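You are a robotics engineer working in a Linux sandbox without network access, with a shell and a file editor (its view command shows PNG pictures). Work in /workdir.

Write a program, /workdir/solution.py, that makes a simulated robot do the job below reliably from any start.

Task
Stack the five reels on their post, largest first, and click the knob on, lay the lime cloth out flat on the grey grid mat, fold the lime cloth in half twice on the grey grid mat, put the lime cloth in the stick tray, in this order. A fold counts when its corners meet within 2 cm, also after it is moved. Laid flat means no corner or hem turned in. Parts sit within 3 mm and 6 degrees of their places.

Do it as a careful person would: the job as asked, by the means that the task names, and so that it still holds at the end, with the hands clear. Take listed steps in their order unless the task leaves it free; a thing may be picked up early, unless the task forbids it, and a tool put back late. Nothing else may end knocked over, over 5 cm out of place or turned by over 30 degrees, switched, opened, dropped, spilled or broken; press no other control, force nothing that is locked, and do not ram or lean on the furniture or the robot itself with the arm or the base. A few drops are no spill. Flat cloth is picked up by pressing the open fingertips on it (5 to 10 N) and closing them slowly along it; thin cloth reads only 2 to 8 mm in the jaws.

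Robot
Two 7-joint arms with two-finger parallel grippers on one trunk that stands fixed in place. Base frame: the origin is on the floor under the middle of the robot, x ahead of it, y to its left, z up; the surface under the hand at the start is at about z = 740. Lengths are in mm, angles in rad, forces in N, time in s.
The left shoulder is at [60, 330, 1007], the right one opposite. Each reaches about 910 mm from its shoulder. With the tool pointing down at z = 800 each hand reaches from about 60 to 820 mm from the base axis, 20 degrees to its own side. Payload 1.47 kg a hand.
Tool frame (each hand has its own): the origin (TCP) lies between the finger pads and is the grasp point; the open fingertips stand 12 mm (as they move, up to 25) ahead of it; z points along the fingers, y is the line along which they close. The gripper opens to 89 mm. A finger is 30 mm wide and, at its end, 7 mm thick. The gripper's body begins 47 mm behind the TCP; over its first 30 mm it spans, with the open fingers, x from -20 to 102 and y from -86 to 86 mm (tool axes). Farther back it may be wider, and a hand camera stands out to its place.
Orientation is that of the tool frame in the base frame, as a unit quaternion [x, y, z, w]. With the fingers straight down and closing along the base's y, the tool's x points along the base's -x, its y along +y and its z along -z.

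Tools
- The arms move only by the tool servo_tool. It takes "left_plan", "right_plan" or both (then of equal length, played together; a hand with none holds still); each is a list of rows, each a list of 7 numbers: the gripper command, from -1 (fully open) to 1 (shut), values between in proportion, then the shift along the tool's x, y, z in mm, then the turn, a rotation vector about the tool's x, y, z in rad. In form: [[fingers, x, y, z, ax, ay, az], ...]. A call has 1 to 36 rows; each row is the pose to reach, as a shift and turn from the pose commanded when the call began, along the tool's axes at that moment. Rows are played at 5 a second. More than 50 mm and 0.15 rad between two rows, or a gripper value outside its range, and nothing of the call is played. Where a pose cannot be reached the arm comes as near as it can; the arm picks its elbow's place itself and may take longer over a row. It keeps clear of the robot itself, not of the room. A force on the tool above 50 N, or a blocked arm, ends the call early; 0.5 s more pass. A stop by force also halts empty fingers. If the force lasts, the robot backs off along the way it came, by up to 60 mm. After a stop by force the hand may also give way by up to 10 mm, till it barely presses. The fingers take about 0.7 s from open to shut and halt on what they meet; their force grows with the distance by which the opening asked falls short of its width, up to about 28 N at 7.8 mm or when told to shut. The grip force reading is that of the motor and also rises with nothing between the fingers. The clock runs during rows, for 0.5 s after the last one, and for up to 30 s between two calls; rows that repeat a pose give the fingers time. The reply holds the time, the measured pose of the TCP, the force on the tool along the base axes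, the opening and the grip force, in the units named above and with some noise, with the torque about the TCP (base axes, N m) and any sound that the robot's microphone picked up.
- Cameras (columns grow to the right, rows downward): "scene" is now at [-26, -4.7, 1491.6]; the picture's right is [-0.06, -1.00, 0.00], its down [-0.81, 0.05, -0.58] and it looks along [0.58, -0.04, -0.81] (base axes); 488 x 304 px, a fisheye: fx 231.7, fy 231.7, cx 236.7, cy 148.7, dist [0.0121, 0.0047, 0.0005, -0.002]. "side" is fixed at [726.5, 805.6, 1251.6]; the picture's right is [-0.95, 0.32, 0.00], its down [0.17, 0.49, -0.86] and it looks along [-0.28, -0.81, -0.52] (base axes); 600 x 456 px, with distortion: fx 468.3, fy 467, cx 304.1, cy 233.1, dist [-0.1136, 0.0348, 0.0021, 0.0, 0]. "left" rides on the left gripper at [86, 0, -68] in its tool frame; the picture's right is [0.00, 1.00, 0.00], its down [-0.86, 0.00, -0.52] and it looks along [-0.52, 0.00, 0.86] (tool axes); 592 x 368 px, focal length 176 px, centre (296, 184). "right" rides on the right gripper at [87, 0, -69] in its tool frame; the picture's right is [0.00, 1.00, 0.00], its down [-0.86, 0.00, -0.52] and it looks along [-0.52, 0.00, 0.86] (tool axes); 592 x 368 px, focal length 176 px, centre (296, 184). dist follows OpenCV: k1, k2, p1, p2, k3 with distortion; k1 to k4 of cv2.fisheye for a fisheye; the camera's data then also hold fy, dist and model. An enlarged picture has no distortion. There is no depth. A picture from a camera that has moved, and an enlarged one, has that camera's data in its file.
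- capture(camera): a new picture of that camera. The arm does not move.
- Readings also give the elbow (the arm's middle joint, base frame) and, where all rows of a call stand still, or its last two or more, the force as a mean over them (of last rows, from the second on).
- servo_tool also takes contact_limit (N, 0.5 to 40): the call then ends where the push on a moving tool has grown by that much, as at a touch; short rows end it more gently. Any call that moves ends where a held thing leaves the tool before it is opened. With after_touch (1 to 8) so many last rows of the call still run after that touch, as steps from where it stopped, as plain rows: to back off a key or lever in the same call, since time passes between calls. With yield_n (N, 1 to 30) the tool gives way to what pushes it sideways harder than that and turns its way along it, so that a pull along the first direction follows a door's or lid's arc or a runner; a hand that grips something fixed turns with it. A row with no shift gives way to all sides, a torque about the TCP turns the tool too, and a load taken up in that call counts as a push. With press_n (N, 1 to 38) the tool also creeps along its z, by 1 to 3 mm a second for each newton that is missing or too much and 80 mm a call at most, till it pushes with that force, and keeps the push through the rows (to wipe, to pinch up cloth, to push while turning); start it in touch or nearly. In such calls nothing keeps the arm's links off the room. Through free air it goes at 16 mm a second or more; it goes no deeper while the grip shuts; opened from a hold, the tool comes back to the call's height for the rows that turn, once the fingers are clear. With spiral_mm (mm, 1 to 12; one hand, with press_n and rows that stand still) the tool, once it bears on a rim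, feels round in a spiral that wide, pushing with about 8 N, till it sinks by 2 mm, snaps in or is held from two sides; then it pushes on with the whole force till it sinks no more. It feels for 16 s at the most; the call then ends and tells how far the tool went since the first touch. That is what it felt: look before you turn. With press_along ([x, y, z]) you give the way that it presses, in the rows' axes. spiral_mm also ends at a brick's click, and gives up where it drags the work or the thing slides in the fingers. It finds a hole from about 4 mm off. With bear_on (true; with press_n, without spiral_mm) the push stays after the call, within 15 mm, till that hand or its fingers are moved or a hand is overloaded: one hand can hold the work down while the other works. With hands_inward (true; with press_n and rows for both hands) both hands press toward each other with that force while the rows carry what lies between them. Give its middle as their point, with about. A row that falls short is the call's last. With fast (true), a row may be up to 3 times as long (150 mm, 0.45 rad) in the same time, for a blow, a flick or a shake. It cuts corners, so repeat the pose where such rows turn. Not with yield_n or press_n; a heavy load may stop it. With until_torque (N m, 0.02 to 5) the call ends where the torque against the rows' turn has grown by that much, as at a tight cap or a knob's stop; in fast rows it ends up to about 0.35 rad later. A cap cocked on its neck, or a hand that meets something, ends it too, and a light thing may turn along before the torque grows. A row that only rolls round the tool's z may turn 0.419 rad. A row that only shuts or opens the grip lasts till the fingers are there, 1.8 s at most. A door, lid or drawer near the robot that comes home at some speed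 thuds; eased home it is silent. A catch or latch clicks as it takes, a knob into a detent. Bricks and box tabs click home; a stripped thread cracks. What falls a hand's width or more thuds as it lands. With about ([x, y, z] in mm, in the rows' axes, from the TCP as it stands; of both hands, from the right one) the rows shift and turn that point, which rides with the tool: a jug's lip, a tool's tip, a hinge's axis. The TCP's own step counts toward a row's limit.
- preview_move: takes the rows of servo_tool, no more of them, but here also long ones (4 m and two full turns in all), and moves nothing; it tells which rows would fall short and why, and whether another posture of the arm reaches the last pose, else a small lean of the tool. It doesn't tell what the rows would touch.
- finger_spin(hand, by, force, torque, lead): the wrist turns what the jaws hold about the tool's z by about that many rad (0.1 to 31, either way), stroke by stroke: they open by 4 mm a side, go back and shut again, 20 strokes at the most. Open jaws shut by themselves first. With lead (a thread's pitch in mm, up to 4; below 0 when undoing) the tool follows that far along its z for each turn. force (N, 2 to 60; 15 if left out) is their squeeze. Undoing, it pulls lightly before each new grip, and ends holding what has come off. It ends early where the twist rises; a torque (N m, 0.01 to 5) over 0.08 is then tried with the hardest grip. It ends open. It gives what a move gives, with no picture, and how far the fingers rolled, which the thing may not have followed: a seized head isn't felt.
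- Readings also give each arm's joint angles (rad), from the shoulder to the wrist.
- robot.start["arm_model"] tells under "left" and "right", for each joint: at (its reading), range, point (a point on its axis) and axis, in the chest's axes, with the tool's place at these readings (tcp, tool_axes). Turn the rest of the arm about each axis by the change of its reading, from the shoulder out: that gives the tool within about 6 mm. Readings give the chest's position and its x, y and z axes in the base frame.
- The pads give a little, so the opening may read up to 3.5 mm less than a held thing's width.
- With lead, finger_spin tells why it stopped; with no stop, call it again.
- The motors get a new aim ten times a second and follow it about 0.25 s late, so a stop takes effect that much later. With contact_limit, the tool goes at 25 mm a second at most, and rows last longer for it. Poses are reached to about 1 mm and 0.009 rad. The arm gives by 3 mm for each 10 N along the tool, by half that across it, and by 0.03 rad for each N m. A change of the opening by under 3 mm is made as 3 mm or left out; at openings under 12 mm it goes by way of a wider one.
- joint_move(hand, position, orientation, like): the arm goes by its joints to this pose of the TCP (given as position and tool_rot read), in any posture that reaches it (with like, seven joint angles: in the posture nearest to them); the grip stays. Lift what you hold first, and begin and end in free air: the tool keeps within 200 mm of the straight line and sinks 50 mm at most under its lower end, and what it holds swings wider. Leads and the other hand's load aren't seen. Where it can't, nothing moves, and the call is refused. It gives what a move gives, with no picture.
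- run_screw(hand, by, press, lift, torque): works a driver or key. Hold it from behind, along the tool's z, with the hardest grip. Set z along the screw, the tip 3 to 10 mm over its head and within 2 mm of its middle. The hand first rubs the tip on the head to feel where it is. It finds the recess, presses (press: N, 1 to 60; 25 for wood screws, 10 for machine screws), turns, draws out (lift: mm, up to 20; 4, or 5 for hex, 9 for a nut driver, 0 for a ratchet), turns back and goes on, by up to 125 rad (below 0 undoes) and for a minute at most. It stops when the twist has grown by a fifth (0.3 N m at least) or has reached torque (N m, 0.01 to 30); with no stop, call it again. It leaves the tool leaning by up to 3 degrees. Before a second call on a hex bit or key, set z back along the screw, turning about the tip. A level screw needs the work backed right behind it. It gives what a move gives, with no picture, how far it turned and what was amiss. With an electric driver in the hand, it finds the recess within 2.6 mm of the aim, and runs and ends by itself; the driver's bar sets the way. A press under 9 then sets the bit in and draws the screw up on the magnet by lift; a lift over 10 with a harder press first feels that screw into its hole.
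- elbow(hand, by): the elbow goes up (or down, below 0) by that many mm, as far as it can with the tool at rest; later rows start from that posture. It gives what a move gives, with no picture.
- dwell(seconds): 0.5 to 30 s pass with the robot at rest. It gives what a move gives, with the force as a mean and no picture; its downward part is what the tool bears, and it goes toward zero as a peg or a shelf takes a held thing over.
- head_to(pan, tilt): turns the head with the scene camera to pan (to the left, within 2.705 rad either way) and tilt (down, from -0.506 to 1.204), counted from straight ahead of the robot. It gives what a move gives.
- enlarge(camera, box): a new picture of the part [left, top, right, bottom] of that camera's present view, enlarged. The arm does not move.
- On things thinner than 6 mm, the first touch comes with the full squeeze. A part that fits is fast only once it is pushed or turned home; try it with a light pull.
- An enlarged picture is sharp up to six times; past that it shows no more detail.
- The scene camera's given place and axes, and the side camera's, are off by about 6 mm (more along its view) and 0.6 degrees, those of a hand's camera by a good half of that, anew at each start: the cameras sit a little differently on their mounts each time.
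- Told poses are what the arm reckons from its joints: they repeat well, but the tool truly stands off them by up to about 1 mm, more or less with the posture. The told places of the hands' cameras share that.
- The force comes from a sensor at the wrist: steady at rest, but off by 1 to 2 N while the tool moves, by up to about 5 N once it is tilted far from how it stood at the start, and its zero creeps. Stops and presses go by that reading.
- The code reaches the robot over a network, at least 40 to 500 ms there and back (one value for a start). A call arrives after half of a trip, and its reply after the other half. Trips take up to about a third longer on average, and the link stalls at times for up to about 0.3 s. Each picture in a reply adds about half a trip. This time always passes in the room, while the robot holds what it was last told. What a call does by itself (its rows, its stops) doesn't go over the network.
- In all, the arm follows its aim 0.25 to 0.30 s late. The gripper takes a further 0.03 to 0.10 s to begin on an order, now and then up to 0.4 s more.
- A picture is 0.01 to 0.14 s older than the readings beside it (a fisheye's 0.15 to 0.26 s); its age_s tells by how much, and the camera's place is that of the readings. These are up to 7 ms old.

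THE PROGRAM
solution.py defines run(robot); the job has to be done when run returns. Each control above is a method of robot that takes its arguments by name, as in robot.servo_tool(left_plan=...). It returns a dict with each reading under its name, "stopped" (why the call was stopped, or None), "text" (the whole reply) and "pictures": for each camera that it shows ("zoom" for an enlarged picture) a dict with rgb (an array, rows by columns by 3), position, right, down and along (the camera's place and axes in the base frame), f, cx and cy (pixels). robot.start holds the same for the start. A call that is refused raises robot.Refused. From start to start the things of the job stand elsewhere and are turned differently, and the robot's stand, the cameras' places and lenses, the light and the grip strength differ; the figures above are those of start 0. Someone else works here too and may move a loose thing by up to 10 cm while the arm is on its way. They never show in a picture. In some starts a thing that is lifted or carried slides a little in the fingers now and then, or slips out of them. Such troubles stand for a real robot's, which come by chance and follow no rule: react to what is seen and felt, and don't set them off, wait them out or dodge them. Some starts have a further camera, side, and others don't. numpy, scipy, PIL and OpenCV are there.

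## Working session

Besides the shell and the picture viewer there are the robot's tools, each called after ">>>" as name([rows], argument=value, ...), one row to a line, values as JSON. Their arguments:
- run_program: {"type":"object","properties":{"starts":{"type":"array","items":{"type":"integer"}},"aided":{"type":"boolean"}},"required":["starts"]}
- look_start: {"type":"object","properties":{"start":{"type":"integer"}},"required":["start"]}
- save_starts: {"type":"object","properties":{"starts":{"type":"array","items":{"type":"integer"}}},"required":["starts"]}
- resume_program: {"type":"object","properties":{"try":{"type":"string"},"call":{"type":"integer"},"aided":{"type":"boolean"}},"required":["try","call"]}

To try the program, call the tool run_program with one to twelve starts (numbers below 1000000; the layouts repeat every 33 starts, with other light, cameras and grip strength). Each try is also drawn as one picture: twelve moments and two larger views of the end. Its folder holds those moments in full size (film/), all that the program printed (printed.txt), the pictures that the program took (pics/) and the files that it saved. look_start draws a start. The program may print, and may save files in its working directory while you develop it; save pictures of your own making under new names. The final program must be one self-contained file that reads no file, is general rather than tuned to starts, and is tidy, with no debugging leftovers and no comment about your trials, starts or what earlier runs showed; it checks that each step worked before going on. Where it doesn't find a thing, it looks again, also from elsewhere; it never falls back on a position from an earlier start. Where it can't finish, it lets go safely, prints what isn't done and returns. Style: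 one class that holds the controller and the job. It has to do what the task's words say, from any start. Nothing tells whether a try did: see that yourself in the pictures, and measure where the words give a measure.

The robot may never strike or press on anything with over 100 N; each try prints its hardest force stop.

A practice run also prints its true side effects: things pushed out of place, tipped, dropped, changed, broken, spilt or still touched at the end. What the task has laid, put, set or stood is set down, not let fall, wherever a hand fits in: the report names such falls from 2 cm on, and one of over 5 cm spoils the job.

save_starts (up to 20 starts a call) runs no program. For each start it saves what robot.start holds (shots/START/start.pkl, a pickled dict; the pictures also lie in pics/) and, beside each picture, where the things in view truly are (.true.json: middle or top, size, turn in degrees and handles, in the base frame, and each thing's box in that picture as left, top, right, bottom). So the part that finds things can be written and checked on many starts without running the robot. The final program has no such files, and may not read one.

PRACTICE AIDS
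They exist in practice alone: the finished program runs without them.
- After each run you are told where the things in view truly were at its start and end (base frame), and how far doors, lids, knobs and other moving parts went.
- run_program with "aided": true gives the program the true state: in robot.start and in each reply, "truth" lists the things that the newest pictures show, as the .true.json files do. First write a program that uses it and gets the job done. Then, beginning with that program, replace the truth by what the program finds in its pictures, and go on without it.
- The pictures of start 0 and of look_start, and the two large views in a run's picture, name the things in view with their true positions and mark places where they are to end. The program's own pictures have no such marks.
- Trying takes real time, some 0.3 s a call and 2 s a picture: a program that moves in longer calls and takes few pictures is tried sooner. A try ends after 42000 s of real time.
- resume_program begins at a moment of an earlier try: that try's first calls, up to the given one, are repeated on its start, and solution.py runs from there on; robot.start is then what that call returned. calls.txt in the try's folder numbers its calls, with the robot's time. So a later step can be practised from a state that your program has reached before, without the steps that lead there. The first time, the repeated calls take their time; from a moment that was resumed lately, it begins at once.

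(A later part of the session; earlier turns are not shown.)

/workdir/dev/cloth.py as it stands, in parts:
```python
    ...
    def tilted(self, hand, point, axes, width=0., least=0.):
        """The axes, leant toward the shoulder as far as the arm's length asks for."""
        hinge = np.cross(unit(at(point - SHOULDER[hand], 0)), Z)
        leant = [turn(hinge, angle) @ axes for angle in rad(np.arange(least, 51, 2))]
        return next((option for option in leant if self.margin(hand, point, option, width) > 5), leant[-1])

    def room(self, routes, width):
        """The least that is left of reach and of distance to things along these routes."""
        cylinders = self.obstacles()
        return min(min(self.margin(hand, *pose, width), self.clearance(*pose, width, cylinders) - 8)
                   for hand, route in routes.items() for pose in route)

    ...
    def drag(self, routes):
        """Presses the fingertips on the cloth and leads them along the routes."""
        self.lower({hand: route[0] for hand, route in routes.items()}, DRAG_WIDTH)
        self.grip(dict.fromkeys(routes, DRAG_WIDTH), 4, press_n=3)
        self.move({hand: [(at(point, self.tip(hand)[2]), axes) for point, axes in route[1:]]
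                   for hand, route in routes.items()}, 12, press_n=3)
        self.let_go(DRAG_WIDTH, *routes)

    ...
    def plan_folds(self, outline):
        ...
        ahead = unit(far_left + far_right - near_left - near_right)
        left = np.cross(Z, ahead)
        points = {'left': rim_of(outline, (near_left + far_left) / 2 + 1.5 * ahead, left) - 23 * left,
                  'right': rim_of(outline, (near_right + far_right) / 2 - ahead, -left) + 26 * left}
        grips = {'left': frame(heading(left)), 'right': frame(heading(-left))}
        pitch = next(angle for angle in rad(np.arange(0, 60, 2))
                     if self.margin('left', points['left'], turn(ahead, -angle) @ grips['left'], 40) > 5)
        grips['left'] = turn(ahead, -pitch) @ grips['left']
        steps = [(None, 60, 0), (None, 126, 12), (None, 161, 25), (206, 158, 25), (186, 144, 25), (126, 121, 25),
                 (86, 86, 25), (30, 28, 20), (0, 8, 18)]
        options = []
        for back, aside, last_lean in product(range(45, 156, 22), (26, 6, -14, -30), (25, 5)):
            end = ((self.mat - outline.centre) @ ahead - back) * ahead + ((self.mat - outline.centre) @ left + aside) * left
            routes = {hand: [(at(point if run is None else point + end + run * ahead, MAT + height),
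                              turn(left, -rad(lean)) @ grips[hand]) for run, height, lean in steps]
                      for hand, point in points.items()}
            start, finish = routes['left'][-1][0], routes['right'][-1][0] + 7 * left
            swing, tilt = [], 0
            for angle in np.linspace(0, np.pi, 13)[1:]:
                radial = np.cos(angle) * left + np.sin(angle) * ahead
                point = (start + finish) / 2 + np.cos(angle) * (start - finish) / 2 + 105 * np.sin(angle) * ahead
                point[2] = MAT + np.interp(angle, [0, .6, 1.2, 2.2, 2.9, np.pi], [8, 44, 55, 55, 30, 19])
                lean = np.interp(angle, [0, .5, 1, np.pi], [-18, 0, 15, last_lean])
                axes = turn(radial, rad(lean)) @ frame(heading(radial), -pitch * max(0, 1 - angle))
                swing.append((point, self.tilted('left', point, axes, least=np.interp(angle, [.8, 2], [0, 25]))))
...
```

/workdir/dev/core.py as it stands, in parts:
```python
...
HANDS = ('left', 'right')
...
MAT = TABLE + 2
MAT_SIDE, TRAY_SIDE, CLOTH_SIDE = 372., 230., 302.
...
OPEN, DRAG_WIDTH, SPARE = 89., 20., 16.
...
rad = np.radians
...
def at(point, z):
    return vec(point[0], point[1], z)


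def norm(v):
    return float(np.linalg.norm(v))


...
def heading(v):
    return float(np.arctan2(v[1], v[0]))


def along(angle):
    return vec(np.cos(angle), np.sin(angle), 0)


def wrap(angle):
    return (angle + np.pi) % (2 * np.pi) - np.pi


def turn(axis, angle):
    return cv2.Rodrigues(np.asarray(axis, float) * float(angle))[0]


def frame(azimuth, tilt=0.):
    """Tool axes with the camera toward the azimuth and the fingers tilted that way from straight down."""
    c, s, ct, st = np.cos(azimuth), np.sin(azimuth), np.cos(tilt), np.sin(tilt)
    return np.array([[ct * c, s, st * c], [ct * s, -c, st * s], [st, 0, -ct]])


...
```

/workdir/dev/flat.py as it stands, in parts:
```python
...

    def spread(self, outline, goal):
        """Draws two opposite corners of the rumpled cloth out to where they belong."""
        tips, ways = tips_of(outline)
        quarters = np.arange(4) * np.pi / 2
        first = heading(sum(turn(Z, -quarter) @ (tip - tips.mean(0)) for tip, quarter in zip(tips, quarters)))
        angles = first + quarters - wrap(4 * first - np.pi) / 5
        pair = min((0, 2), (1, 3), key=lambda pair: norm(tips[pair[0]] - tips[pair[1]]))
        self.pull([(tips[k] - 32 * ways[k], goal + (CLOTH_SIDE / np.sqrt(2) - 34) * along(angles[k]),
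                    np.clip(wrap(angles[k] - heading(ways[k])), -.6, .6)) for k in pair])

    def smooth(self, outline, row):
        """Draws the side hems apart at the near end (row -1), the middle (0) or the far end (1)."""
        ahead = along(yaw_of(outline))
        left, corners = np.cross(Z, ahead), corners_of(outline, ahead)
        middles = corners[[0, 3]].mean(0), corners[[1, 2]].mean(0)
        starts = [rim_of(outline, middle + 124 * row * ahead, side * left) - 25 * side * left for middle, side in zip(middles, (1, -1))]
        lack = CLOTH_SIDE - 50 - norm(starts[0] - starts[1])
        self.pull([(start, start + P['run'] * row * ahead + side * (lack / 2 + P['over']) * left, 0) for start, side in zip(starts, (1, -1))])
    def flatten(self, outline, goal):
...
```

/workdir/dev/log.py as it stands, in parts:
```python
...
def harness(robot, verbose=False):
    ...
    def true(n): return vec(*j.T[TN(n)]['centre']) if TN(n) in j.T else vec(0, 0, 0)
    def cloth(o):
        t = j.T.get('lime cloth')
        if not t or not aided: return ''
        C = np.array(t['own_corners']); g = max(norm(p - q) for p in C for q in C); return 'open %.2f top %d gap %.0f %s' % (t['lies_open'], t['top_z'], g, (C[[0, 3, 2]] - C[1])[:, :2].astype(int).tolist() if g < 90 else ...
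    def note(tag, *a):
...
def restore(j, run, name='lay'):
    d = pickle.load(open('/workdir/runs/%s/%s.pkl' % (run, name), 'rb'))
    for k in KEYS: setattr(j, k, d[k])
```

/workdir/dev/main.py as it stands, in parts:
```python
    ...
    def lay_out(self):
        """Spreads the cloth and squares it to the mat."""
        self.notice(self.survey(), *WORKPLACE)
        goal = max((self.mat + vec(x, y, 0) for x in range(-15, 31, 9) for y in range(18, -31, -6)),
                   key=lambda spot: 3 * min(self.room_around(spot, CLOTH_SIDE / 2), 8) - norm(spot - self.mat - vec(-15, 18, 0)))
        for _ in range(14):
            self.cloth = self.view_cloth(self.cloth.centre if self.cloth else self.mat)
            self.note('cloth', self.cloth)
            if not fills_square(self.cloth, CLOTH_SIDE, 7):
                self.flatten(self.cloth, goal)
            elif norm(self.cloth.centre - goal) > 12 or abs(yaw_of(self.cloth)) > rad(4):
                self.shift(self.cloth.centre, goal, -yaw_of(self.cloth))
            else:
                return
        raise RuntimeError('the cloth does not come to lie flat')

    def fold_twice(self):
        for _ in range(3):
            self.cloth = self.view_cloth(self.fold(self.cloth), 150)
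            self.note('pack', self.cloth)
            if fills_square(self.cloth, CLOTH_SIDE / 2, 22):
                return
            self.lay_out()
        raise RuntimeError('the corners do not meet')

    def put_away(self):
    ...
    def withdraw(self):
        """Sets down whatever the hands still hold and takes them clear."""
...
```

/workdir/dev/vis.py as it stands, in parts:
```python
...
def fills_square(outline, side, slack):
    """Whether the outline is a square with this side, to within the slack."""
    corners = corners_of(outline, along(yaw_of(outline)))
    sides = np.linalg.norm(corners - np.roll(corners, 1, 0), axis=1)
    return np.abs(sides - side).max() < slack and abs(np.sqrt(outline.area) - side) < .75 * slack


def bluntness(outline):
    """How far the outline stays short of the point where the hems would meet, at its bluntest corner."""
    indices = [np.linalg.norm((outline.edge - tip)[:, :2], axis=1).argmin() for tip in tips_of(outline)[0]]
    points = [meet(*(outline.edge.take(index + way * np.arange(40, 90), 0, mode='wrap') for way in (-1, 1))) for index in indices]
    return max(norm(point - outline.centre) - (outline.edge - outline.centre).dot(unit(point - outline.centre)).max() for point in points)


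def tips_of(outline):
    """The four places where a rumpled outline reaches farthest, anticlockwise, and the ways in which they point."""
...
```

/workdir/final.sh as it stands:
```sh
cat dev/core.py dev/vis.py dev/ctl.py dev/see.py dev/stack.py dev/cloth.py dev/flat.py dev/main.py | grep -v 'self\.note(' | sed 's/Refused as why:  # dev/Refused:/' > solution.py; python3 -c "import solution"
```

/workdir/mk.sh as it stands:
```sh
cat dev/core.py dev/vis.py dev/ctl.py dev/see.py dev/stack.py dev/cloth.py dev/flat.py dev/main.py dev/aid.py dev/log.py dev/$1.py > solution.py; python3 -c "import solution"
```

```bash
cd /workdir && cat dev/stack.py dev/log.py dev/aid.py dev/e43.py dev/e44.py
```

```text
    # ---- reels and knob

    def grasp_pose(self, part, azimuth, tilt):
        """Where the open fingertips go so that, shut on the part, their lower corners stand just over the table."""
        axes = frame(azimuth, tilt)
        growth = finger_length(2 * part.radius) - finger_length(2 * part.radius + SPARE)
        return at(part.place, TABLE + 2.5) - 7 * along(azimuth) + 15 * axes[:, 0] - growth * axes[:, 2], axes

    def room_to_grasp(self, part, azimuth, tilt):
        tip, axes = self.grasp_pose(part, azimuth, tilt)
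        cylinders = self.obstacles(part)
        return min(self.clearance(tip + height * Z, axes, 2 * part.radius + SPARE, cylinders) for height in (0, 35, 70))

    def plan_grasp(self, part):
        """The hand, azimuth and tilt with which the part can be both picked up and put on the post."""
        options = []
        for hand, tilt in product(HANDS, rad([30, 38, 46] if self.stacked else [38, 46])):
            if self.plan_threading(hand, tilt, 20) is None:
                continue
            for azimuth in rad(np.arange(-180, 180, 15)):
                tip, axes = self.grasp_pose(part, azimuth, tilt)
                margin = self.margin(hand, tip, axes, 2 * part.radius)
                if margin > 10:
                    aside = abs(wrap(azimuth - heading(tip - SHOULDER[hand])))
                    options.append((3 * min(self.room_to_grasp(part, azimuth, tilt), 12) - 6 * aside - 30 * tilt
                                    + .04 * min(margin, 120) - .1 * max(margin - 320, 0), hand, azimuth, tilt))
        for _, hand, azimuth, tilt in sorted(options, reverse=True):
            if self.posture(hand, *self.grasp_pose(part, azimuth, tilt)) is not None:
                return hand, azimuth, tilt
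        raise RuntimeError('the %s is out of reach' % part.name)

    def plan_threading(self, hand, tilt, margin=0):
        """The azimuth from which the hand can lead a part down the rod, or None."""
        post, cylinders = self.post.place, self.obstacles(self.post)
        for azimuth in heading(post - SHOULDER[hand]) + rad([0, 20, -20, 40, -40, 60, -60, 80, -80, 100, -100]):
            axes, foot = frame(azimuth, tilt), at(post, BASE_TOP + 10)
            if self.clearance(foot, axes, 70, cylinders) > 5 and all(
                    self.margin(hand, point, axes) > margin and self.posture(hand, point, axes) is not None
                    for point in (foot, at(post, ROD_TOP + 30), at(post, TRAVEL) - 90 * along(azimuth))):
                return azimuth
        return None

    def measure(self, hand, part, foot):
        """How surely the hand's camera sees the part standing near this foot point, and its foot as seen."""
        height, radius, weights = part.edge
        sizes = (1,) if part is self.knob else 1 + np.arange(-8, 6) / 100
        score, centre = find_circle(self.look(hand, foot + height * Z, 45), foot + height * Z, radius, 9, weights, sizes)
        return score, centre - height * Z

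    def seat(self):
        """Where the next part's foot comes to rest."""
        return at(self.post.place, BASE_TOP + self.stacked * REEL_HEIGHT)

    def pick(self, part):
        """Looks at the part from close by and grasps it. Returns the hand, its tilt and the part's foot in the tool frame."""
        for _ in range(8):
            if part.place is None:
                self.search(part)
            hand, azimuth, tilt = self.plan_grasp(part)
            room, (tip, axes) = self.room_to_grasp(part, azimuth, tilt), self.grasp_pose(part, azimuth, tilt)
            self.use(hand)
            self.grip({hand: 2 * part.radius + SPARE})
            self.fly(hand, tip + 55 * Z, axes)
            if part.name not in self.notice([self.look(hand, part.place, 130)], part.place, 150):
                part.place = None
                continue
            moved = norm(self.grasp_pose(part, azimuth, tilt)[0] - tip)
            if moved > 30 or self.room_to_grasp(part, azimuth, tilt) < min(room, 5) - 1:
                continue
            score, centre = self.measure(hand, part, part.place)
            self.note('part', part, score, centre, hand, azimuth, tilt, room)
            if score < .25:
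                self.mistaken.append((part.name, part.place))
                continue
            part.place = at(centre, TABLE)
            tip = self.grasp_pose(part, azimuth, tilt)[0]
            self.go(hand, tip + 30 * Z, axes)
            if not self.go(hand, tip, axes, 5, contact_limit=6) or self.tip(hand)[2] < tip[2] + 4:
                self.grip({hand: 0})
                if abs(self.width(hand) - 2 * part.radius + 1) < 3:
                    self.carried = tip, axes
                    return hand, tilt, (part.place - self.tcp(hand)) @ self.axes(hand)
                self.grip({hand: 2 * part.radius + SPARE})
        raise RuntimeError('the %s could not be grasped' % part.name)

    def holds(self, hand, part):
        return abs(self.width(hand) - 2 * part.radius) < 6

    def thread(self, part, hand, tilt, foot):
        """Leads the held part down the rod to its seat; tells whether it got there."""
        seat = self.seat()[2]
        for aside in (0 * X, 0 * X, *circle(2.5, 6)[0]):
            azimuth = self.plan_threading(hand, tilt)
            if azimuth is None:
                raise RuntimeError('the post is out of reach')
            axes = frame(azimuth, tilt)

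            def tip_for(point):
                return point - axes @ (foot - Z * finger_length(0))
            post = self.post.place
            camera = axes @ (self.hand_view[hand]['position'] - foot)
            view = tip_for(at(post - camera, ROD_TOP + 20)) - 65 * along(azimuth)
            (self.go if norm(self.tip(hand) - view) < 140 and norm(self.axes(hand) - axes) < .1 else self.fly)(hand, view, axes)
            if not self.holds(hand, part):
                return False
            if 'post' not in self.notice([self.look(hand, post, 150)], post, 170):
                self.search(self.post)
                continue
            if norm(self.post.place - post) > 25:
                continue
            expected = self.tcp(hand) + self.axes(hand) @ foot
            score, centre = self.measure(hand, part, expected)
            self.note('held', part, score, centre, expected)
            if score > .5:
                foot = (centre - self.tcp(hand)) @ self.axes(hand)
            rod = at(self.post.place, ROD_TOP - 3)
            score, centre = find_rod(self.look(hand, rod, 30), rod)
            self.note('rod', score, centre, rod)
            aim = (centre if score > .25 else rod) + aside
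            self.move({hand: [(tip_for(at(aim, ROD_TOP + gap)), axes) for gap in (18, 6)]})
            if not self.go(hand, tip_for(at(aim, ROD_TOP - 10)), axes, 2, contact_limit=5):
                self.go(hand, tip_for(at(aim, seat + 8)), axes, 5, contact_limit=12)
                self.go(hand, tip_for(at(aim, seat - 5)), axes, 2, contact_limit=5)
            gap = (self.tcp(hand) + self.axes(hand) @ foot)[2] - seat
            self.note('gap', gap)
            if self.state['stopped'] and gap < 8:
                return self.holds(hand, part)
            self.go(hand, at(self.tip(hand), tip_for(at(aim, ROD_TOP + 20))[2]), axes, 10)
        raise RuntimeError('the %s does not go on the rod' % part.name)

    def click(self, hand):
        """Presses the held knob, ever harder, until it is heard to snap or the force is the highest it can ask for."""
        for force in (14, 26, 38):
            self.grip({hand: 0}, 8, press_n=force, press_along=(-Z @ self.axes(hand)).tolist())
            self.note('press', force, hand)
            if self.state.get('heard'):
                return

    def stack(self, part):
        for _ in range(6):
            hand, tilt, foot = self.pick(part)
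            self.loose.remove(part)
            if self.thread(part, hand, tilt, foot):
                if part is self.knob:
                    self.click(hand)
                self.grip({hand: 2 * part.radius + SPARE})
                self.carried = None
                self.go(hand, self.tip(hand) - 30 * unit(at(self.axes(hand)[:, 2], 0)) + 12 * Z)
                score, centre = self.measure(hand, part, self.seat())
                self.note('seated', (score, centre), self.seat())
                if score > .3 and norm((centre - self.seat())[:2]) < 7:
                    self.stacked += part is not self.knob
                    return
            self.note('lost', part)
            self.loose.append(part)
            part.place = None
        raise RuntimeError('the %s keeps slipping' % part.name)

TN = lambda n: {'knob': 'post knob', 'post': 'ribbon post'}.get(n, n.replace(' reel', ' satin reel'))
def harness(robot, verbose=False):
    j = Dev(robot); line = []; aided = 'truth' in robot.start
    def true(n): return vec(*j.T[TN(n)]['centre']) if TN(n) in j.T else vec(0, 0, 0)
    def cloth(o):
        t = j.T.get('lime cloth')
        if not t or not aided: return ''
        C = np.array(t['own_corners']); g = max(norm(p - q) for p in C for q in C); return 'open %.2f top %d gap %.0f %s' % (t['lies_open'], t['top_z'], g, (C[[0, 3, 2]] - C[1])[:, :2].astype(int).tolist() if g < 90 else '')
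    def note(tag, *a):
        if tag == 'part': line.append('%s %s%.0f/%.0f r%.0f %.2f' % (a[0].name[:3], a[3][0], *np.degrees(a[4:6]), a[6], a[1]))
        if tag == 'held': line.append('held %.2f %s' % (a[1], a[2] - a[3]))
        if tag == 'rod': line.append('rod %.2f %s' % (a[0], (a[1] - a[2])[:2]))
        if tag == 'gap':
            line.append('gap %.1f' % a[0])
            if a[0] > 5: print(*line); line.clear()
        if tag == 'seated':
            if verbose or a[0][0] < .5 or len(line) > 8: print(*line, 'seat %.2f' % a[0][0], (a[0][1] - a[1])[:2])
            line.clear()
        if tag == 'press': line.append('p%d %s %.1f' % (a[0], j.state.get('heard'), j.tip(a[1])[2]))
        if tag == 'refused': print('REFUSED', a[0], a[2].round())
        if tag == 'tray' and (a[0] < .5 or verbose): print('tray %.2f' % a[0], a[1][:2])
        if tag == 'lost': print(*line, 'LOST', a[0].name); line.clear()
        if tag in ('cloth', 'pack', 'stowed') and a[0]:
            o = a[0]; C = corners_of(o, along(yaw_of(o)))
            print(tag, '%.0f' % np.sqrt(o.area), np.linalg.norm(C - np.roll(C, 1, 0), axis=1).round().astype(int), 'yaw %.0f' % np.degrees(yaw_of(o)), (o.centre - (j.tray[0] if tag == 'stowed' else j.mat))[:2].round().astype(int), cloth(o))
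            j.n += 1; Image.fromarray(j.shots[-1]['pic']['rgb']).save('v%02d_%s.png' % (j.n, tag))
        if tag == 'F1' and aided:
            j.call('capture', camera='scene'); C = np.array(j.T['lime cloth']['own_corners']); C = C[np.argsort(-C[:, 1])]; print('F1', (C - j.mat)[:, :2].round().astype(int).tolist())
        if tag == 'say': print(*a)
        if tag == 'error':
            import traceback, sys; print(*line, 'ERR', [(f.name, f.lineno) for f in traceback.extract_tb(sys.exc_info()[2])][1:6])
    j.note = note; look = j.look
    def spy(cam, p, r):
        pic = look(cam, p, r); j.shots.append(dict(tag=r, cam=cam, pic=pic, T=dict(j.T), at=p)); return pic
    j.look = spy; lay = j.lay_out
    def lay_out():
        if not j.cloth: dump(j, 'lay')
        lay()
    j.lay_out = lay_out
    return j
KEYS = 'model chest opening mount parked mat tray cloth post reels knob loose stacked hand_view head_view T'.split()
def dump(j, name):
    d = {k: getattr(j, k) for k in KEYS}; d['state'] = {k: v for k, v in j.state.items() if k != 'pictures'}
    pickle.dump(d, open(name + '.pkl', 'wb')); print(name, 'at call', j.calls)
def restore(j, run, name='lay'):
    d = pickle.load(open('/workdir/runs/%s/%s.pkl' % (run, name), 'rb'))
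    for k in KEYS: setattr(j, k, d[k])
import pickle, time, json
from PIL import Image
np.set_printoptions(precision=1, suppress=True, linewidth=200)
class Dev(Job):
    T = {}; shots = []; n = 0; calls = 0
    def __init__(self, robot):
        super().__init__(robot); self.t0 = time.time()
        if self.model is None: self.model = pickle.load(open('/workdir/shots/0/start.pkl', 'rb'))['arm_model']
        for t in robot.start.get('truth', []): self.T[t['name'] + ('_top' if 'top' in t else '')] = t
        for h in HANDS:
            if robot.start[h + '_grip_width'] < 80: self.opening[h] = robot.start[h + '_grip_width'] if robot.start[h + '_grip_width'] > 10 else 0
    def call(self, name, **k):
        self.calls += 1; r = super().call(name, **k)
        for t in r.get('truth', []): self.T[t['name'] + ('_top' if 'top' in t else '')] = t
        if r.get('stopped') and 'changed by as much' not in r['stopped']: print('  stop:', name, r['stopped'][:80])
        if 'out of reach' in r['text']: print('  SHORT', name, [l for l in r['text'].split('\n') if 'out of reach' in l][0][:100])
        return r
    def keep(self, tag, cam, pic):
        self.shots.append(dict(tag=tag, cam=cam, pic=pic, T=dict(self.T), tcp=self.tcp(cam) if cam in HANDS else None, tool=self.axes(cam) if cam in HANDS else None))
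        self.n += 1; Image.fromarray(pic['rgb']).save('v%02d_%s.png' % (self.n, tag.replace(' ', '_')))
        pickle.dump(self.shots, open('shots.pkl', 'wb'))
    def side(self, P, size, tag):
        c = self.robot.start['pictures'].get('side')
        if c is None: return
        d = P - c['position']; x, y, z = d @ c['right'], d @ c['down'], d @ c['along']
        u, v, half = c['cx'] + c['f'] * x / z, c['cy'] + c['f'] * y / z, c['f'] * size / 2 / norm(d)
        z = self.call('enlarge', camera='side', box=[int(max(u - half, 0)), int(max(v - half * .7, 0)), int(min(u + half, 600)), int(min(v + half * .7, 456))])['pictures']['zoom']
        self.n += 1; Image.fromarray(z['rgb']).save('v%02d_%s.png' % (self.n, tag))
    def C(self, msg=None, fresh=True):
        if fresh: self.call('capture', camera='side' if 'side' in self.robot.start['pictures'] else 'scene')
        t = self.T['lime cloth']; C = np.array(t['own_corners'])
        if msg: print(msg, C.astype(int).tolist(), 'gap %.0f' % max(norm(p - q) for p in C for q in C), 'top', t['top_z'], t['lies_open'])
        return C
    def aided_scene(self):
        self.note_hand_cameras(); self.park(*HANDS); self.turn_head(-.15, .9); T = self.T
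        self.post.place = at(T['ribbon post']['centre'], TABLE); self.mat = vec(*T['grey grid mat_top']['top']); self.tray = (vec(*T['stick tray_top']['top']), rad((T['stick tray_top']['yaw'] + 45) % 90 - 45))
        self.loose = []; self.stacked = 5
    def layout(self):
        best = []
        for s in range(33):
            e = []
            for cam in ('scene', 'side', 'left', 'right'):
                try: T = json.load(open(f'/workdir/shots/{s}/pics/000_{cam}.true.json'))['things']
                except OSError: continue
                e += [norm(np.subtract(t['centre'], self.T[t['name']]['centre'])) for t in T if 'reel' in t['name'] and t['name'] in self.T]
            best.append((np.median(e), s))
        return min(best)[1]
    def st(self, msg): print(msg, *['%s %.1f/%.0f' % (h[0], self.width(h), self.state[h + '_grip_force']) for h in HANDS])

def run(robot):
    j = harness(robot); j.run(); pickle.dump(j.shots, open('shots.pkl', 'wb'))

P = dict(run=15, over=6, rows=(-1, 1, 0))
def which(robot):
    for d in sorted(__import__('glob').glob('/workdir/runs/*/lay.pkl')):
        s = pickle.load(open(d, 'rb'))['state']
        if abs(s['clock'] - robot.start['clock']) < .3 and norm(np.subtract(s['left_position'], robot.start['left_position'])) + norm(np.subtract(s['right_position'], robot.start['right_position'])) < 2: return d.split('/')[-2]
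def run(robot):
    j = harness(robot); restore(j, which(robot)); flat = j.flatten; n = [0]
    def flatten(*a):
        n[0] += 1
        if n[0] > 8: raise RuntimeError('enough')
        flat(*a)
    j.flatten = flatten
    try: j.lay_out()
    except RuntimeError as e: print(e)
```

```bash
cd /workdir && cat lay.py && python3 - <<'E'
import json,glob
import numpy as np
for s in range(33):
    T={}
    for f in glob.glob(f'shots/{s}/pics/000_*.true.json'):
        for t in json.load(open(f))['things']: T[t['name']+('_top' if 'top' in t else '')]=t
    c=T['lime cloth']; m=T['grey grid mat_top']['top']
    print(s, c['lies_open'], c['top_z'], np.round(np.subtract(c['centre'][:2],m[:2])), c.get('yaw'), end=' | ')
    if s%3==2: print()
E
```

```text
import json,numpy as np,pickle
def layout(s):
    T={}
    for cam in ('scene','side','left','right'):
        try: things=json.load(open(f'/workdir/shots/{s}/pics/000_{cam}.true.json'))['things']
        except OSError: continue
        for t in things: T[t['name']+('_top' if 'top' in t else '')]=t
    return T
if __name__=='__main__':
  for s in range(33):
    T=layout(s); m=np.array(T['grey grid mat_top']['top']); t=T.get('stick tray_top'); p=T.get('ribbon post'); c=T['lime cloth']
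    print(s,m[:2].astype(int),'tray',None if t is None else ((np.array(t['top'])-m)[:2].astype(int),int((t['yaw']+45)%90-45)),'post',None if p is None else (np.array(p['centre'])-m)[:2].astype(int),'cloth',(np.mean(c['own_corners'],0)-m)[:2].astype(int),c['lies_open'])
0 1.0 745.0 [34.  7.] None | 1 1.0 745.0 [-62.   8.] None | 2 1.0 744.0 [14.  3.] None | 
3 1.0 745.0 [-7. 35.] None | 4 1.0 745.0 [-33.  33.] None | 5 1.0 745.0 [ 11. -14.] None | 
6 1.0 744.0 [-6. 24.] None | 7 1.0 745.0 [12.  5.] None | 8 1.0 745.0 [15. -6.] None | 
9 1.0 745.0 [39.  5.] None | 10 1.0 762.0 [38. 47.] None | 11 1.0 745.0 [ -2. -20.] None | 
12 1.0 745.0 [26.  6.] None | 13 1.0 745.0 [-18. -19.] None | 14 0.45 784.0 [-13.  -2.] None | 
15 1.0 745.0 [-34. -22.] None | 16 1.0 745.0 [54. 17.] None | 17 1.0 745.0 [-8. 28.] None | 
18 1.0 745.0 [ 4. 21.] None | 19 1.0 745.0 [  0. -24.] None | 20 1.0 745.0 [ 23. -41.] None | 
21 1.0 745.0 [-28. -29.] None | 22 1.0 745.0 [ 6. 19.] None | 23 1.0 745.0 [  3. -30.] None | 
24 1.0 745.0 [ 12. -11.] None | 25 1.0 745.0 [ 13. -12.] None | 26 1.0 745.0 [ 20. -29.] None | 
27 0.45 784.0 [-13.  -2.] None | 28 1.0 744.0 [36. 56.] None | 29 1.0 745.0 [48. -7.] None | 
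30 1.0 745.0 [-5. 35.] None | 31 1.0 745.0 [ 31. -37.] None | 32 1.0 745.0 [-25. -28.] None | 
```

```bash
cd /workdir && cp dev/flat.py dev/old/flat_v2.py && python3 - <<'E'
import re
open('dev/flat.py','w').write('''
    def spread(self, outline, goal):
        """Presses on two opposite corners of the rumpled cloth and draws them out to where they belong."""
        tips, ways = tips_of(outline)
        quarters, routes = np.arange(4) * np.pi / 2, {}
        first = heading(sum(turn(Z, -quarter) @ (tip - tips.mean(0)) for tip, quarter in zip(tips, quarters)))
        angles = first + quarters - wrap(4 * first - np.pi) / 5
        pair = min((0, 2), (1, 3), key=lambda pair: norm(tips[pair[0]] - tips[pair[1]]))
        for hand, side, k in zip(HANDS, (1, -1), sorted(pair, key=lambda k: -tips[k][1])):
            start, end = tips[k] - 32 * ways[k], goal + (CLOTH_SIDE / np.sqrt(2) - 34) * along(angles[k])
            swivel = np.clip(wrap(angles[k] - heading(ways[k])), -.6, .6)
            points = [(at(start + share * (end - start), MAT), (share - .5) * swivel) for share in (0, .5, 1)]
            options = [[(point, self.tilted(hand, point, frame(azimuth + angle), DRAG_WIDTH)) for point, angle in points]
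                       for azimuth in side * rad([70, 45, 95, 20])]
            routes[hand] = max(options, key=lambda route: min(self.room({hand: route}, DRAG_WIDTH), 3))
        self.drag(routes)
''')
s=open('dev/main.py').read()
s=s.replace("for _ in range(14):","for attempt in range(12):").replace("""            if not fills_square(self.cloth, CLOTH_SIDE, 7):
                self.flatten(self.cloth, goal)""","""            if not fills_square(self.cloth, CLOTH_SIDE, 11 + 1.5 * attempt) or bluntness(self.cloth) > 7:
                self.spread(self.cloth, goal)""")
s=s.replace("if fills_square(self.cloth, CLOTH_SIDE / 2, 22):","if fills_square(self.cloth, CLOTH_SIDE / 2, 22) and self.cloth.area < 158 ** 2:")
open('dev/main.py','w').write(s)
s=open('dev/cloth.py').read()
s=s.replace("""        steps = [(None, 60, 0)""","""        slack = max(CLOTH_SIDE - 50 - norm(points['left'] - points['right']), 0) * left / 2
        taut = {'left': points['left'] + slack, 'right': points['right'] - slack}
        steps = [(None, 60, 0)""").replace("for hand, point in points.items()}\n            start, finish","for hand, point in taut.items()}\n            start, finish")
open('dev/cloth.py','w').write(s)
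open('dev/e45.py','w').write('''
def which(robot):
    best = []
    for d in sorted(__import__('glob').glob('/workdir/runs/*/lay.pkl')):
        s = pickle.load(open(d, 'rb'))['state']
        best.append((abs(s['clock'] - robot.start['clock']) + norm(np.subtract(s['left_position'], robot.start['left_position'])) + norm(np.subtract(s['right_position'], robot.start['right_position'])), d.split('/')[-2]))
    print(min(best)); return min(best)[1]
def run(robot):
    j = harness(robot); restore(j, which(robot))
    try: j.lay_out(); j.fold_twice(); j.put_away()
    except RuntimeError as e: j.note('error'); print(e)
    j.withdraw()
''')
E
sh mk.sh e45
```

```text
(no output)
```

>>> resume_program(try="063_start47", call=186, aided=true)

```text
start 47: the program ran to its end; ended at 545 s after 87 calls; force stops 0; side effects: none; picture: runs/066_start47/film.png
truly, at the start (base frame, mm): ribbon post middle [432.0, -61.0, 794.0], turned 46.0 degrees; purple satin reel middle [720.0, -356.0, 748.0], turned 94.0 degrees; orange satin reel middle [491.0, 296.0, 748.0], turned 160.0 degrees; red satin reel middle [445.0, -195.0, 748.0], turned 22.0 degrees; teal satin reel middle [407.0, 168.0, 748.0], turned -23.0 degrees; pink satin reel middle [396.0, -300.0, 748.0], turned -150.0 degrees; post knob middle [638.0, -350.0, 750.0], turned -24.0 degrees; lime cloth middle [672.0, -57.0, 754.0], its own corners [[574.0, 27.0, 743.0], [590.0, -185.0, 743.0], [780.0, -125.0, 743.0], [717.0, 66.0, 743.0]], 45% lying open; grey grid mat top [685.0, -55.0, 742.0], turned 90.0 degrees; stick tray top [715.0, 250.0, 745.0], turned -80.0 degrees; stick tray middle [715.0, 250.0, 753.0], turned -80.0 degrees
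truly, at the end (base frame, mm): ribbon post middle [436.0, -58.0, 794.0], turned 46.0 degrees; purple satin reel middle [436.0, -57.0, 764.0], turned 132.0 degrees; orange satin reel middle [437.0, -58.0, 780.0], turned 137.0 degrees; red satin reel middle [436.0, -58.0, 796.0], turned 36.0 degrees; teal satin reel middle [436.0, -58.0, 812.0], turned -46.0 degrees; pink satin reel middle [436.0, -58.0, 828.0], turned -136.0 degrees; post knob middle [436.0, -58.0, 848.0], turned 12.0 degrees; lime cloth middle [712.0, 246.0, 749.0], its own corners [[800.0, 199.0, 748.0], [798.0, 193.0, 746.0], [799.0, 189.0, 747.0], [790.0, 192.0, 748.0]], 27% lying open; grey grid mat top [685.0, -55.0, 742.0], turned 90.0 degrees; stick tray top [715.0, 250.0, 745.0], turned -80.0 degrees; brown shipping carton back bottom flap middle [458.0, 820.0, 752.0], turned to 0.0 degrees (shut 90.0, open 0.0)
truly, parts that move: brown shipping carton back bottom flap turns from 90 (shut) to 0 (open) degrees: 0 at the start, 0 to 0 on the way, 0 at the end
(1.9324233081730537, '063_start47')
lay at call 0
cloth 195 [170 205 199 200] yaw 12 [-18  -2] open 0.45 top 784 gap 281 
cloth 277 [264 290 290 291] yaw 4 [-22   6] open 0.88 top 757 gap 403 
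cloth 294 [302 295 297 299] yaw 2 [-12   5] open 1.00 top 747 gap 423 
F1 [[56, 159], [55, 158], [64, -138], [65, -142]]
pack 152 [166 147 153 149] yaw 0 [ -8 -71] open 0.26 top 772 gap 7 [[-3, -5], [-6, -4], [1, -4]]
stowed 151 [151 152 152 148] yaw 14 [-6 -6] open 0.27 top 768 gap 12 [[2, 6], [-8, -1], [1, -4]]
```

>>> resume_program(try="063_start60", call=200, aided=true)

```text
start 60: the program ran to its end; ended at 479 s after 87 calls; force stops 0; side effects: none; picture: runs/067_start60/film.png
truly, at the start (base frame, mm): ribbon post middle [396.0, -38.0, 794.0], turned -177.0 degrees; purple satin reel middle [541.0, -501.0, 748.0], turned 142.0 degrees; orange satin reel middle [464.0, 53.0, 748.0], turned 159.0 degrees; red satin reel middle [727.0, -457.0, 748.0], turned -161.0 degrees; teal satin reel middle [432.0, 162.0, 748.0], turned 38.0 degrees; pink satin reel middle [394.0, -276.0, 748.0], turned -139.0 degrees; post knob middle [580.0, -425.0, 750.0], turned 94.0 degrees; lime cloth middle [622.0, -207.0, 754.0], its own corners [[525.0, -123.0, 743.0], [541.0, -335.0, 743.0], [730.0, -275.0, 743.0], [668.0, -84.0, 743.0]], 45% lying open; grey grid mat top [635.0, -205.0, 742.0], turned 90.0 degrees; stick tray top [657.0, 69.0, 745.0], turned 162.0 degrees; stick tray middle [657.0, 69.0, 753.0], turned 162.0 degrees
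truly, at the end (base frame, mm): ribbon post middle [396.0, -37.0, 794.0], turned -177.0 degrees; purple satin reel middle [397.0, -37.0, 764.0], turned -141.0 degrees; orange satin reel middle [396.0, -38.0, 780.0], turned 141.0 degrees; red satin reel middle [396.0, -38.0, 796.0], turned -104.0 degrees; teal satin reel middle [396.0, -38.0, 812.0], turned 18.0 degrees; pink satin reel middle [396.0, -38.0, 828.0], turned -126.0 degrees; post knob middle [396.0, -37.0, 847.0], turned 154.0 degrees; lime cloth middle [651.0, 65.0, 749.0], its own corners [[707.0, -17.0, 749.0], [700.0, -25.0, 747.0], [700.0, -27.0, 748.0], [692.0, -18.0, 749.0]], 27% lying open; grey grid mat top [635.0, -205.0, 742.0], turned 90.0 degrees; stick tray top [657.0, 69.0, 745.0], turned 162.0 degrees; brown shipping carton back bottom flap middle [408.0, 670.0, 752.0], turned to 0.0 degrees (shut 90.0, open 0.0); brown shipping carton back wall middle [502.0, 670.0, 752.0], turned to 178.0 degrees (shut 90.0, open 0.0); brown shipping carton front bottom flap middle [408.0, 840.0, 742.0], turned to 0.0 degrees (shut 90.0, open 0.0)
truly, parts that move: brown shipping carton back bottom flap turns from 90 (shut) to 0 (open) degrees: 0 at the start, 0 to 0 on the way, 0 at the end; brown shipping carton back wall turns from 90 (shut) to 0 (open) degrees: 178 at the start, 178 to 178 on the way, 178 at the end; brown shipping carton front bottom flap turns from 90 (shut) to 0 (open) degrees: 0 at the start, 0 to 0 on the way, 0 at the end; brown shipping carton right bottom flap turns from 90 (shut) to 0 (open) degrees: -0 at the start, -0 to -0 on the way, -0 at the end; brown shipping carton right wall turns from 90 (shut) to 0 (open) degrees: 2 at the start, 2 to 2 on the way, 2 at the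 end
(0.42426406871196976, '065_start60')
lay at call 0
cloth 195 [169 206 199 202] yaw 13 [-19  -1] open 0.45 top 784 gap 281 
cloth 275 [270 284 280 294] yaw 6 [-23 -19] open 0.88 top 761 gap 402 
cloth 294 [299 295 299 301] yaw 2 [-11 -29] open 1.00 top 748 gap 422 
F1 [[-10, 139], [-11, 136], [0, -159], [1, -162]]
pack 151 [163 144 153 150] yaw 1 [-75 -93] open 0.26 top 769 gap 8 [[0, 0], [-6, -3], [-1, -3]]
stowed 149 [151 152 151 146] yaw -16 [-9 -3] open 0.27 top 766 gap 15 [[7, 8], [-8, 7], [0, -2]]
```

>>> resume_program(try="063_start43", call=181, aided=true)

```text
start 43: the program ran to its end; ended at 386 s after 73 calls; force stops 0; side effects: none; picture: runs/068_start43/film.png
truly, at the start (base frame, mm): ribbon post middle [490.0, 196.0, 794.0], turned -90.0 degrees; purple satin reel middle [881.0, -187.0, 748.0], turned -14.0 degrees; orange satin reel middle [434.0, 331.0, 748.0], turned 137.0 degrees; red satin reel middle [532.0, -321.0, 748.0], turned -98.0 degrees; teal satin reel middle [381.0, 236.0, 748.0], turned -52.0 degrees; pink satin reel middle [328.0, -296.0, 748.0], turned 3.0 degrees; post knob middle [612.0, -310.0, 750.0], turned 136.0 degrees; lime cloth middle [673.0, -8.0, 742.0], its own corners [[465.0, 67.0, 743.0], [594.0, -199.0, 743.0], [870.0, -81.0, 741.0], [741.0, 178.0, 762.0]], 100% lying open; grey grid mat top [635.0, -55.0, 742.0], turned 90.0 degrees; stick tray top [695.0, 291.0, 744.0], turned -86.0 degrees
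truly, at the end (base frame, mm): ribbon post middle [492.0, 198.0, 794.0], turned -90.0 degrees; purple satin reel middle [493.0, 198.0, 764.0], turned 21.0 degrees; orange satin reel middle [493.0, 198.0, 780.0], turned 130.0 degrees; red satin reel middle [493.0, 198.0, 796.0], turned -50.0 degrees; teal satin reel middle [492.0, 197.0, 812.0], turned -62.0 degrees; pink satin reel middle [492.0, 197.0, 828.0], turned 47.0 degrees; post knob middle [492.0, 198.0, 847.0], turned -173.0 degrees; lime cloth middle [689.0, 286.0, 747.0], its own corners [[777.0, 222.0, 747.0], [764.0, 225.0, 745.0], [767.0, 224.0, 746.0], [765.0, 221.0, 746.0]], 26% lying open; grey grid mat top [635.0, -55.0, 742.0], turned 90.0 degrees; stick tray top [695.0, 291.0, 744.0], turned -86.0 degrees; brown shipping carton right bottom flap middle [412.0, 785.0, 745.0], turned to -0.0 degrees (shut 90.0, open 0.0); red tape gun middle [466.0, 594.0, 769.0], turned 10.0 degrees; brown shipping carton back bottom flap middle [408.0, 820.0, 752.0], turned to 0.0 degrees (shut 90.0, open 0.0)
truly, parts that move: brown shipping carton right bottom flap turns from 90 (shut) to 0 (open) degrees: -0 at the start, -0 to -0 on the way, -0 at the end; brown shipping carton back bottom flap turns from 90 (shut) to 0 (open) degrees: 0 at the start, 0 to 0 on the way, 0 at the end; brown shipping carton right top flap turns from 90 (shut) to 0 (open) degrees: -0 at the start, -0 to -0 on the way, -0 at the end; brown shipping carton back top flap turns from 90 (shut) to 0 (open) degrees: 0 at the start, 0 to 0 on the way, 0 at the end
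(0.5582575694956862, '063_start43')
lay at call 0
cloth 298 [309 294 298 298] yaw 24 [37 48] open 1.00 top 762 gap 431 
cloth 297 [304 292 296 301] yaw 1 [-14  19] open 1.00 top 746 gap 431 
F1 [[80, 188], [75, 183], [87, -111], [89, -117]]
pack 152 [164 145 157 153] yaw 0 [ 15 -50] open 0.26 top 767 gap 15 [[8, -13], [-3, -11], [2, -6]]
stowed 152 [152 149 161 152] yaw 8 [-9 -3] open 0.26 top 763 gap 13 [[13, -3], [1, -4], [3, -1]]
```

```bash
cd /workdir && sh final.sh && grep -n "note" solution.py; wc -l solution.py; ls runs/068_start43; cat summ.py | head -30
```

```text
592:    def note_hand_cameras(self):
668:        self.note_hand_cameras()
1090 solution.py
calls.txt
film
film.png
lay.pkl
pics
printed.txt
solution.py
v01_cloth.png
v02_cloth.png
v03_pack.png
v04_stowed.png
import json,glob,pickle,sys
for i in range(40):
    th={}
    for f in glob.glob(f'shots/{i}/pics/*.true.json'):
        for t in json.load(open(f))['things']:
            th[t['name']+('_top' if 'top' in t else '')]=t
    s=pickle.load(open(f'shots/{i}/start.pkl','rb'))
    g=lambda n:[int(v) for v in th[n].get('centre',th[n].get('top'))[:2]] if n in th else None
    c=th['lime cloth']
    print(i,len(s['pictures']),'post',g('ribbon post'),*[g(n+' satin reel') for n in 'purple orange red teal pink'.split()],'k',g('post knob'),'mat',g('grey grid mat_top'),'tray',g('stick tray'),'cl',g('lime cloth'),c['top_z'],c['lies_open'])
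```

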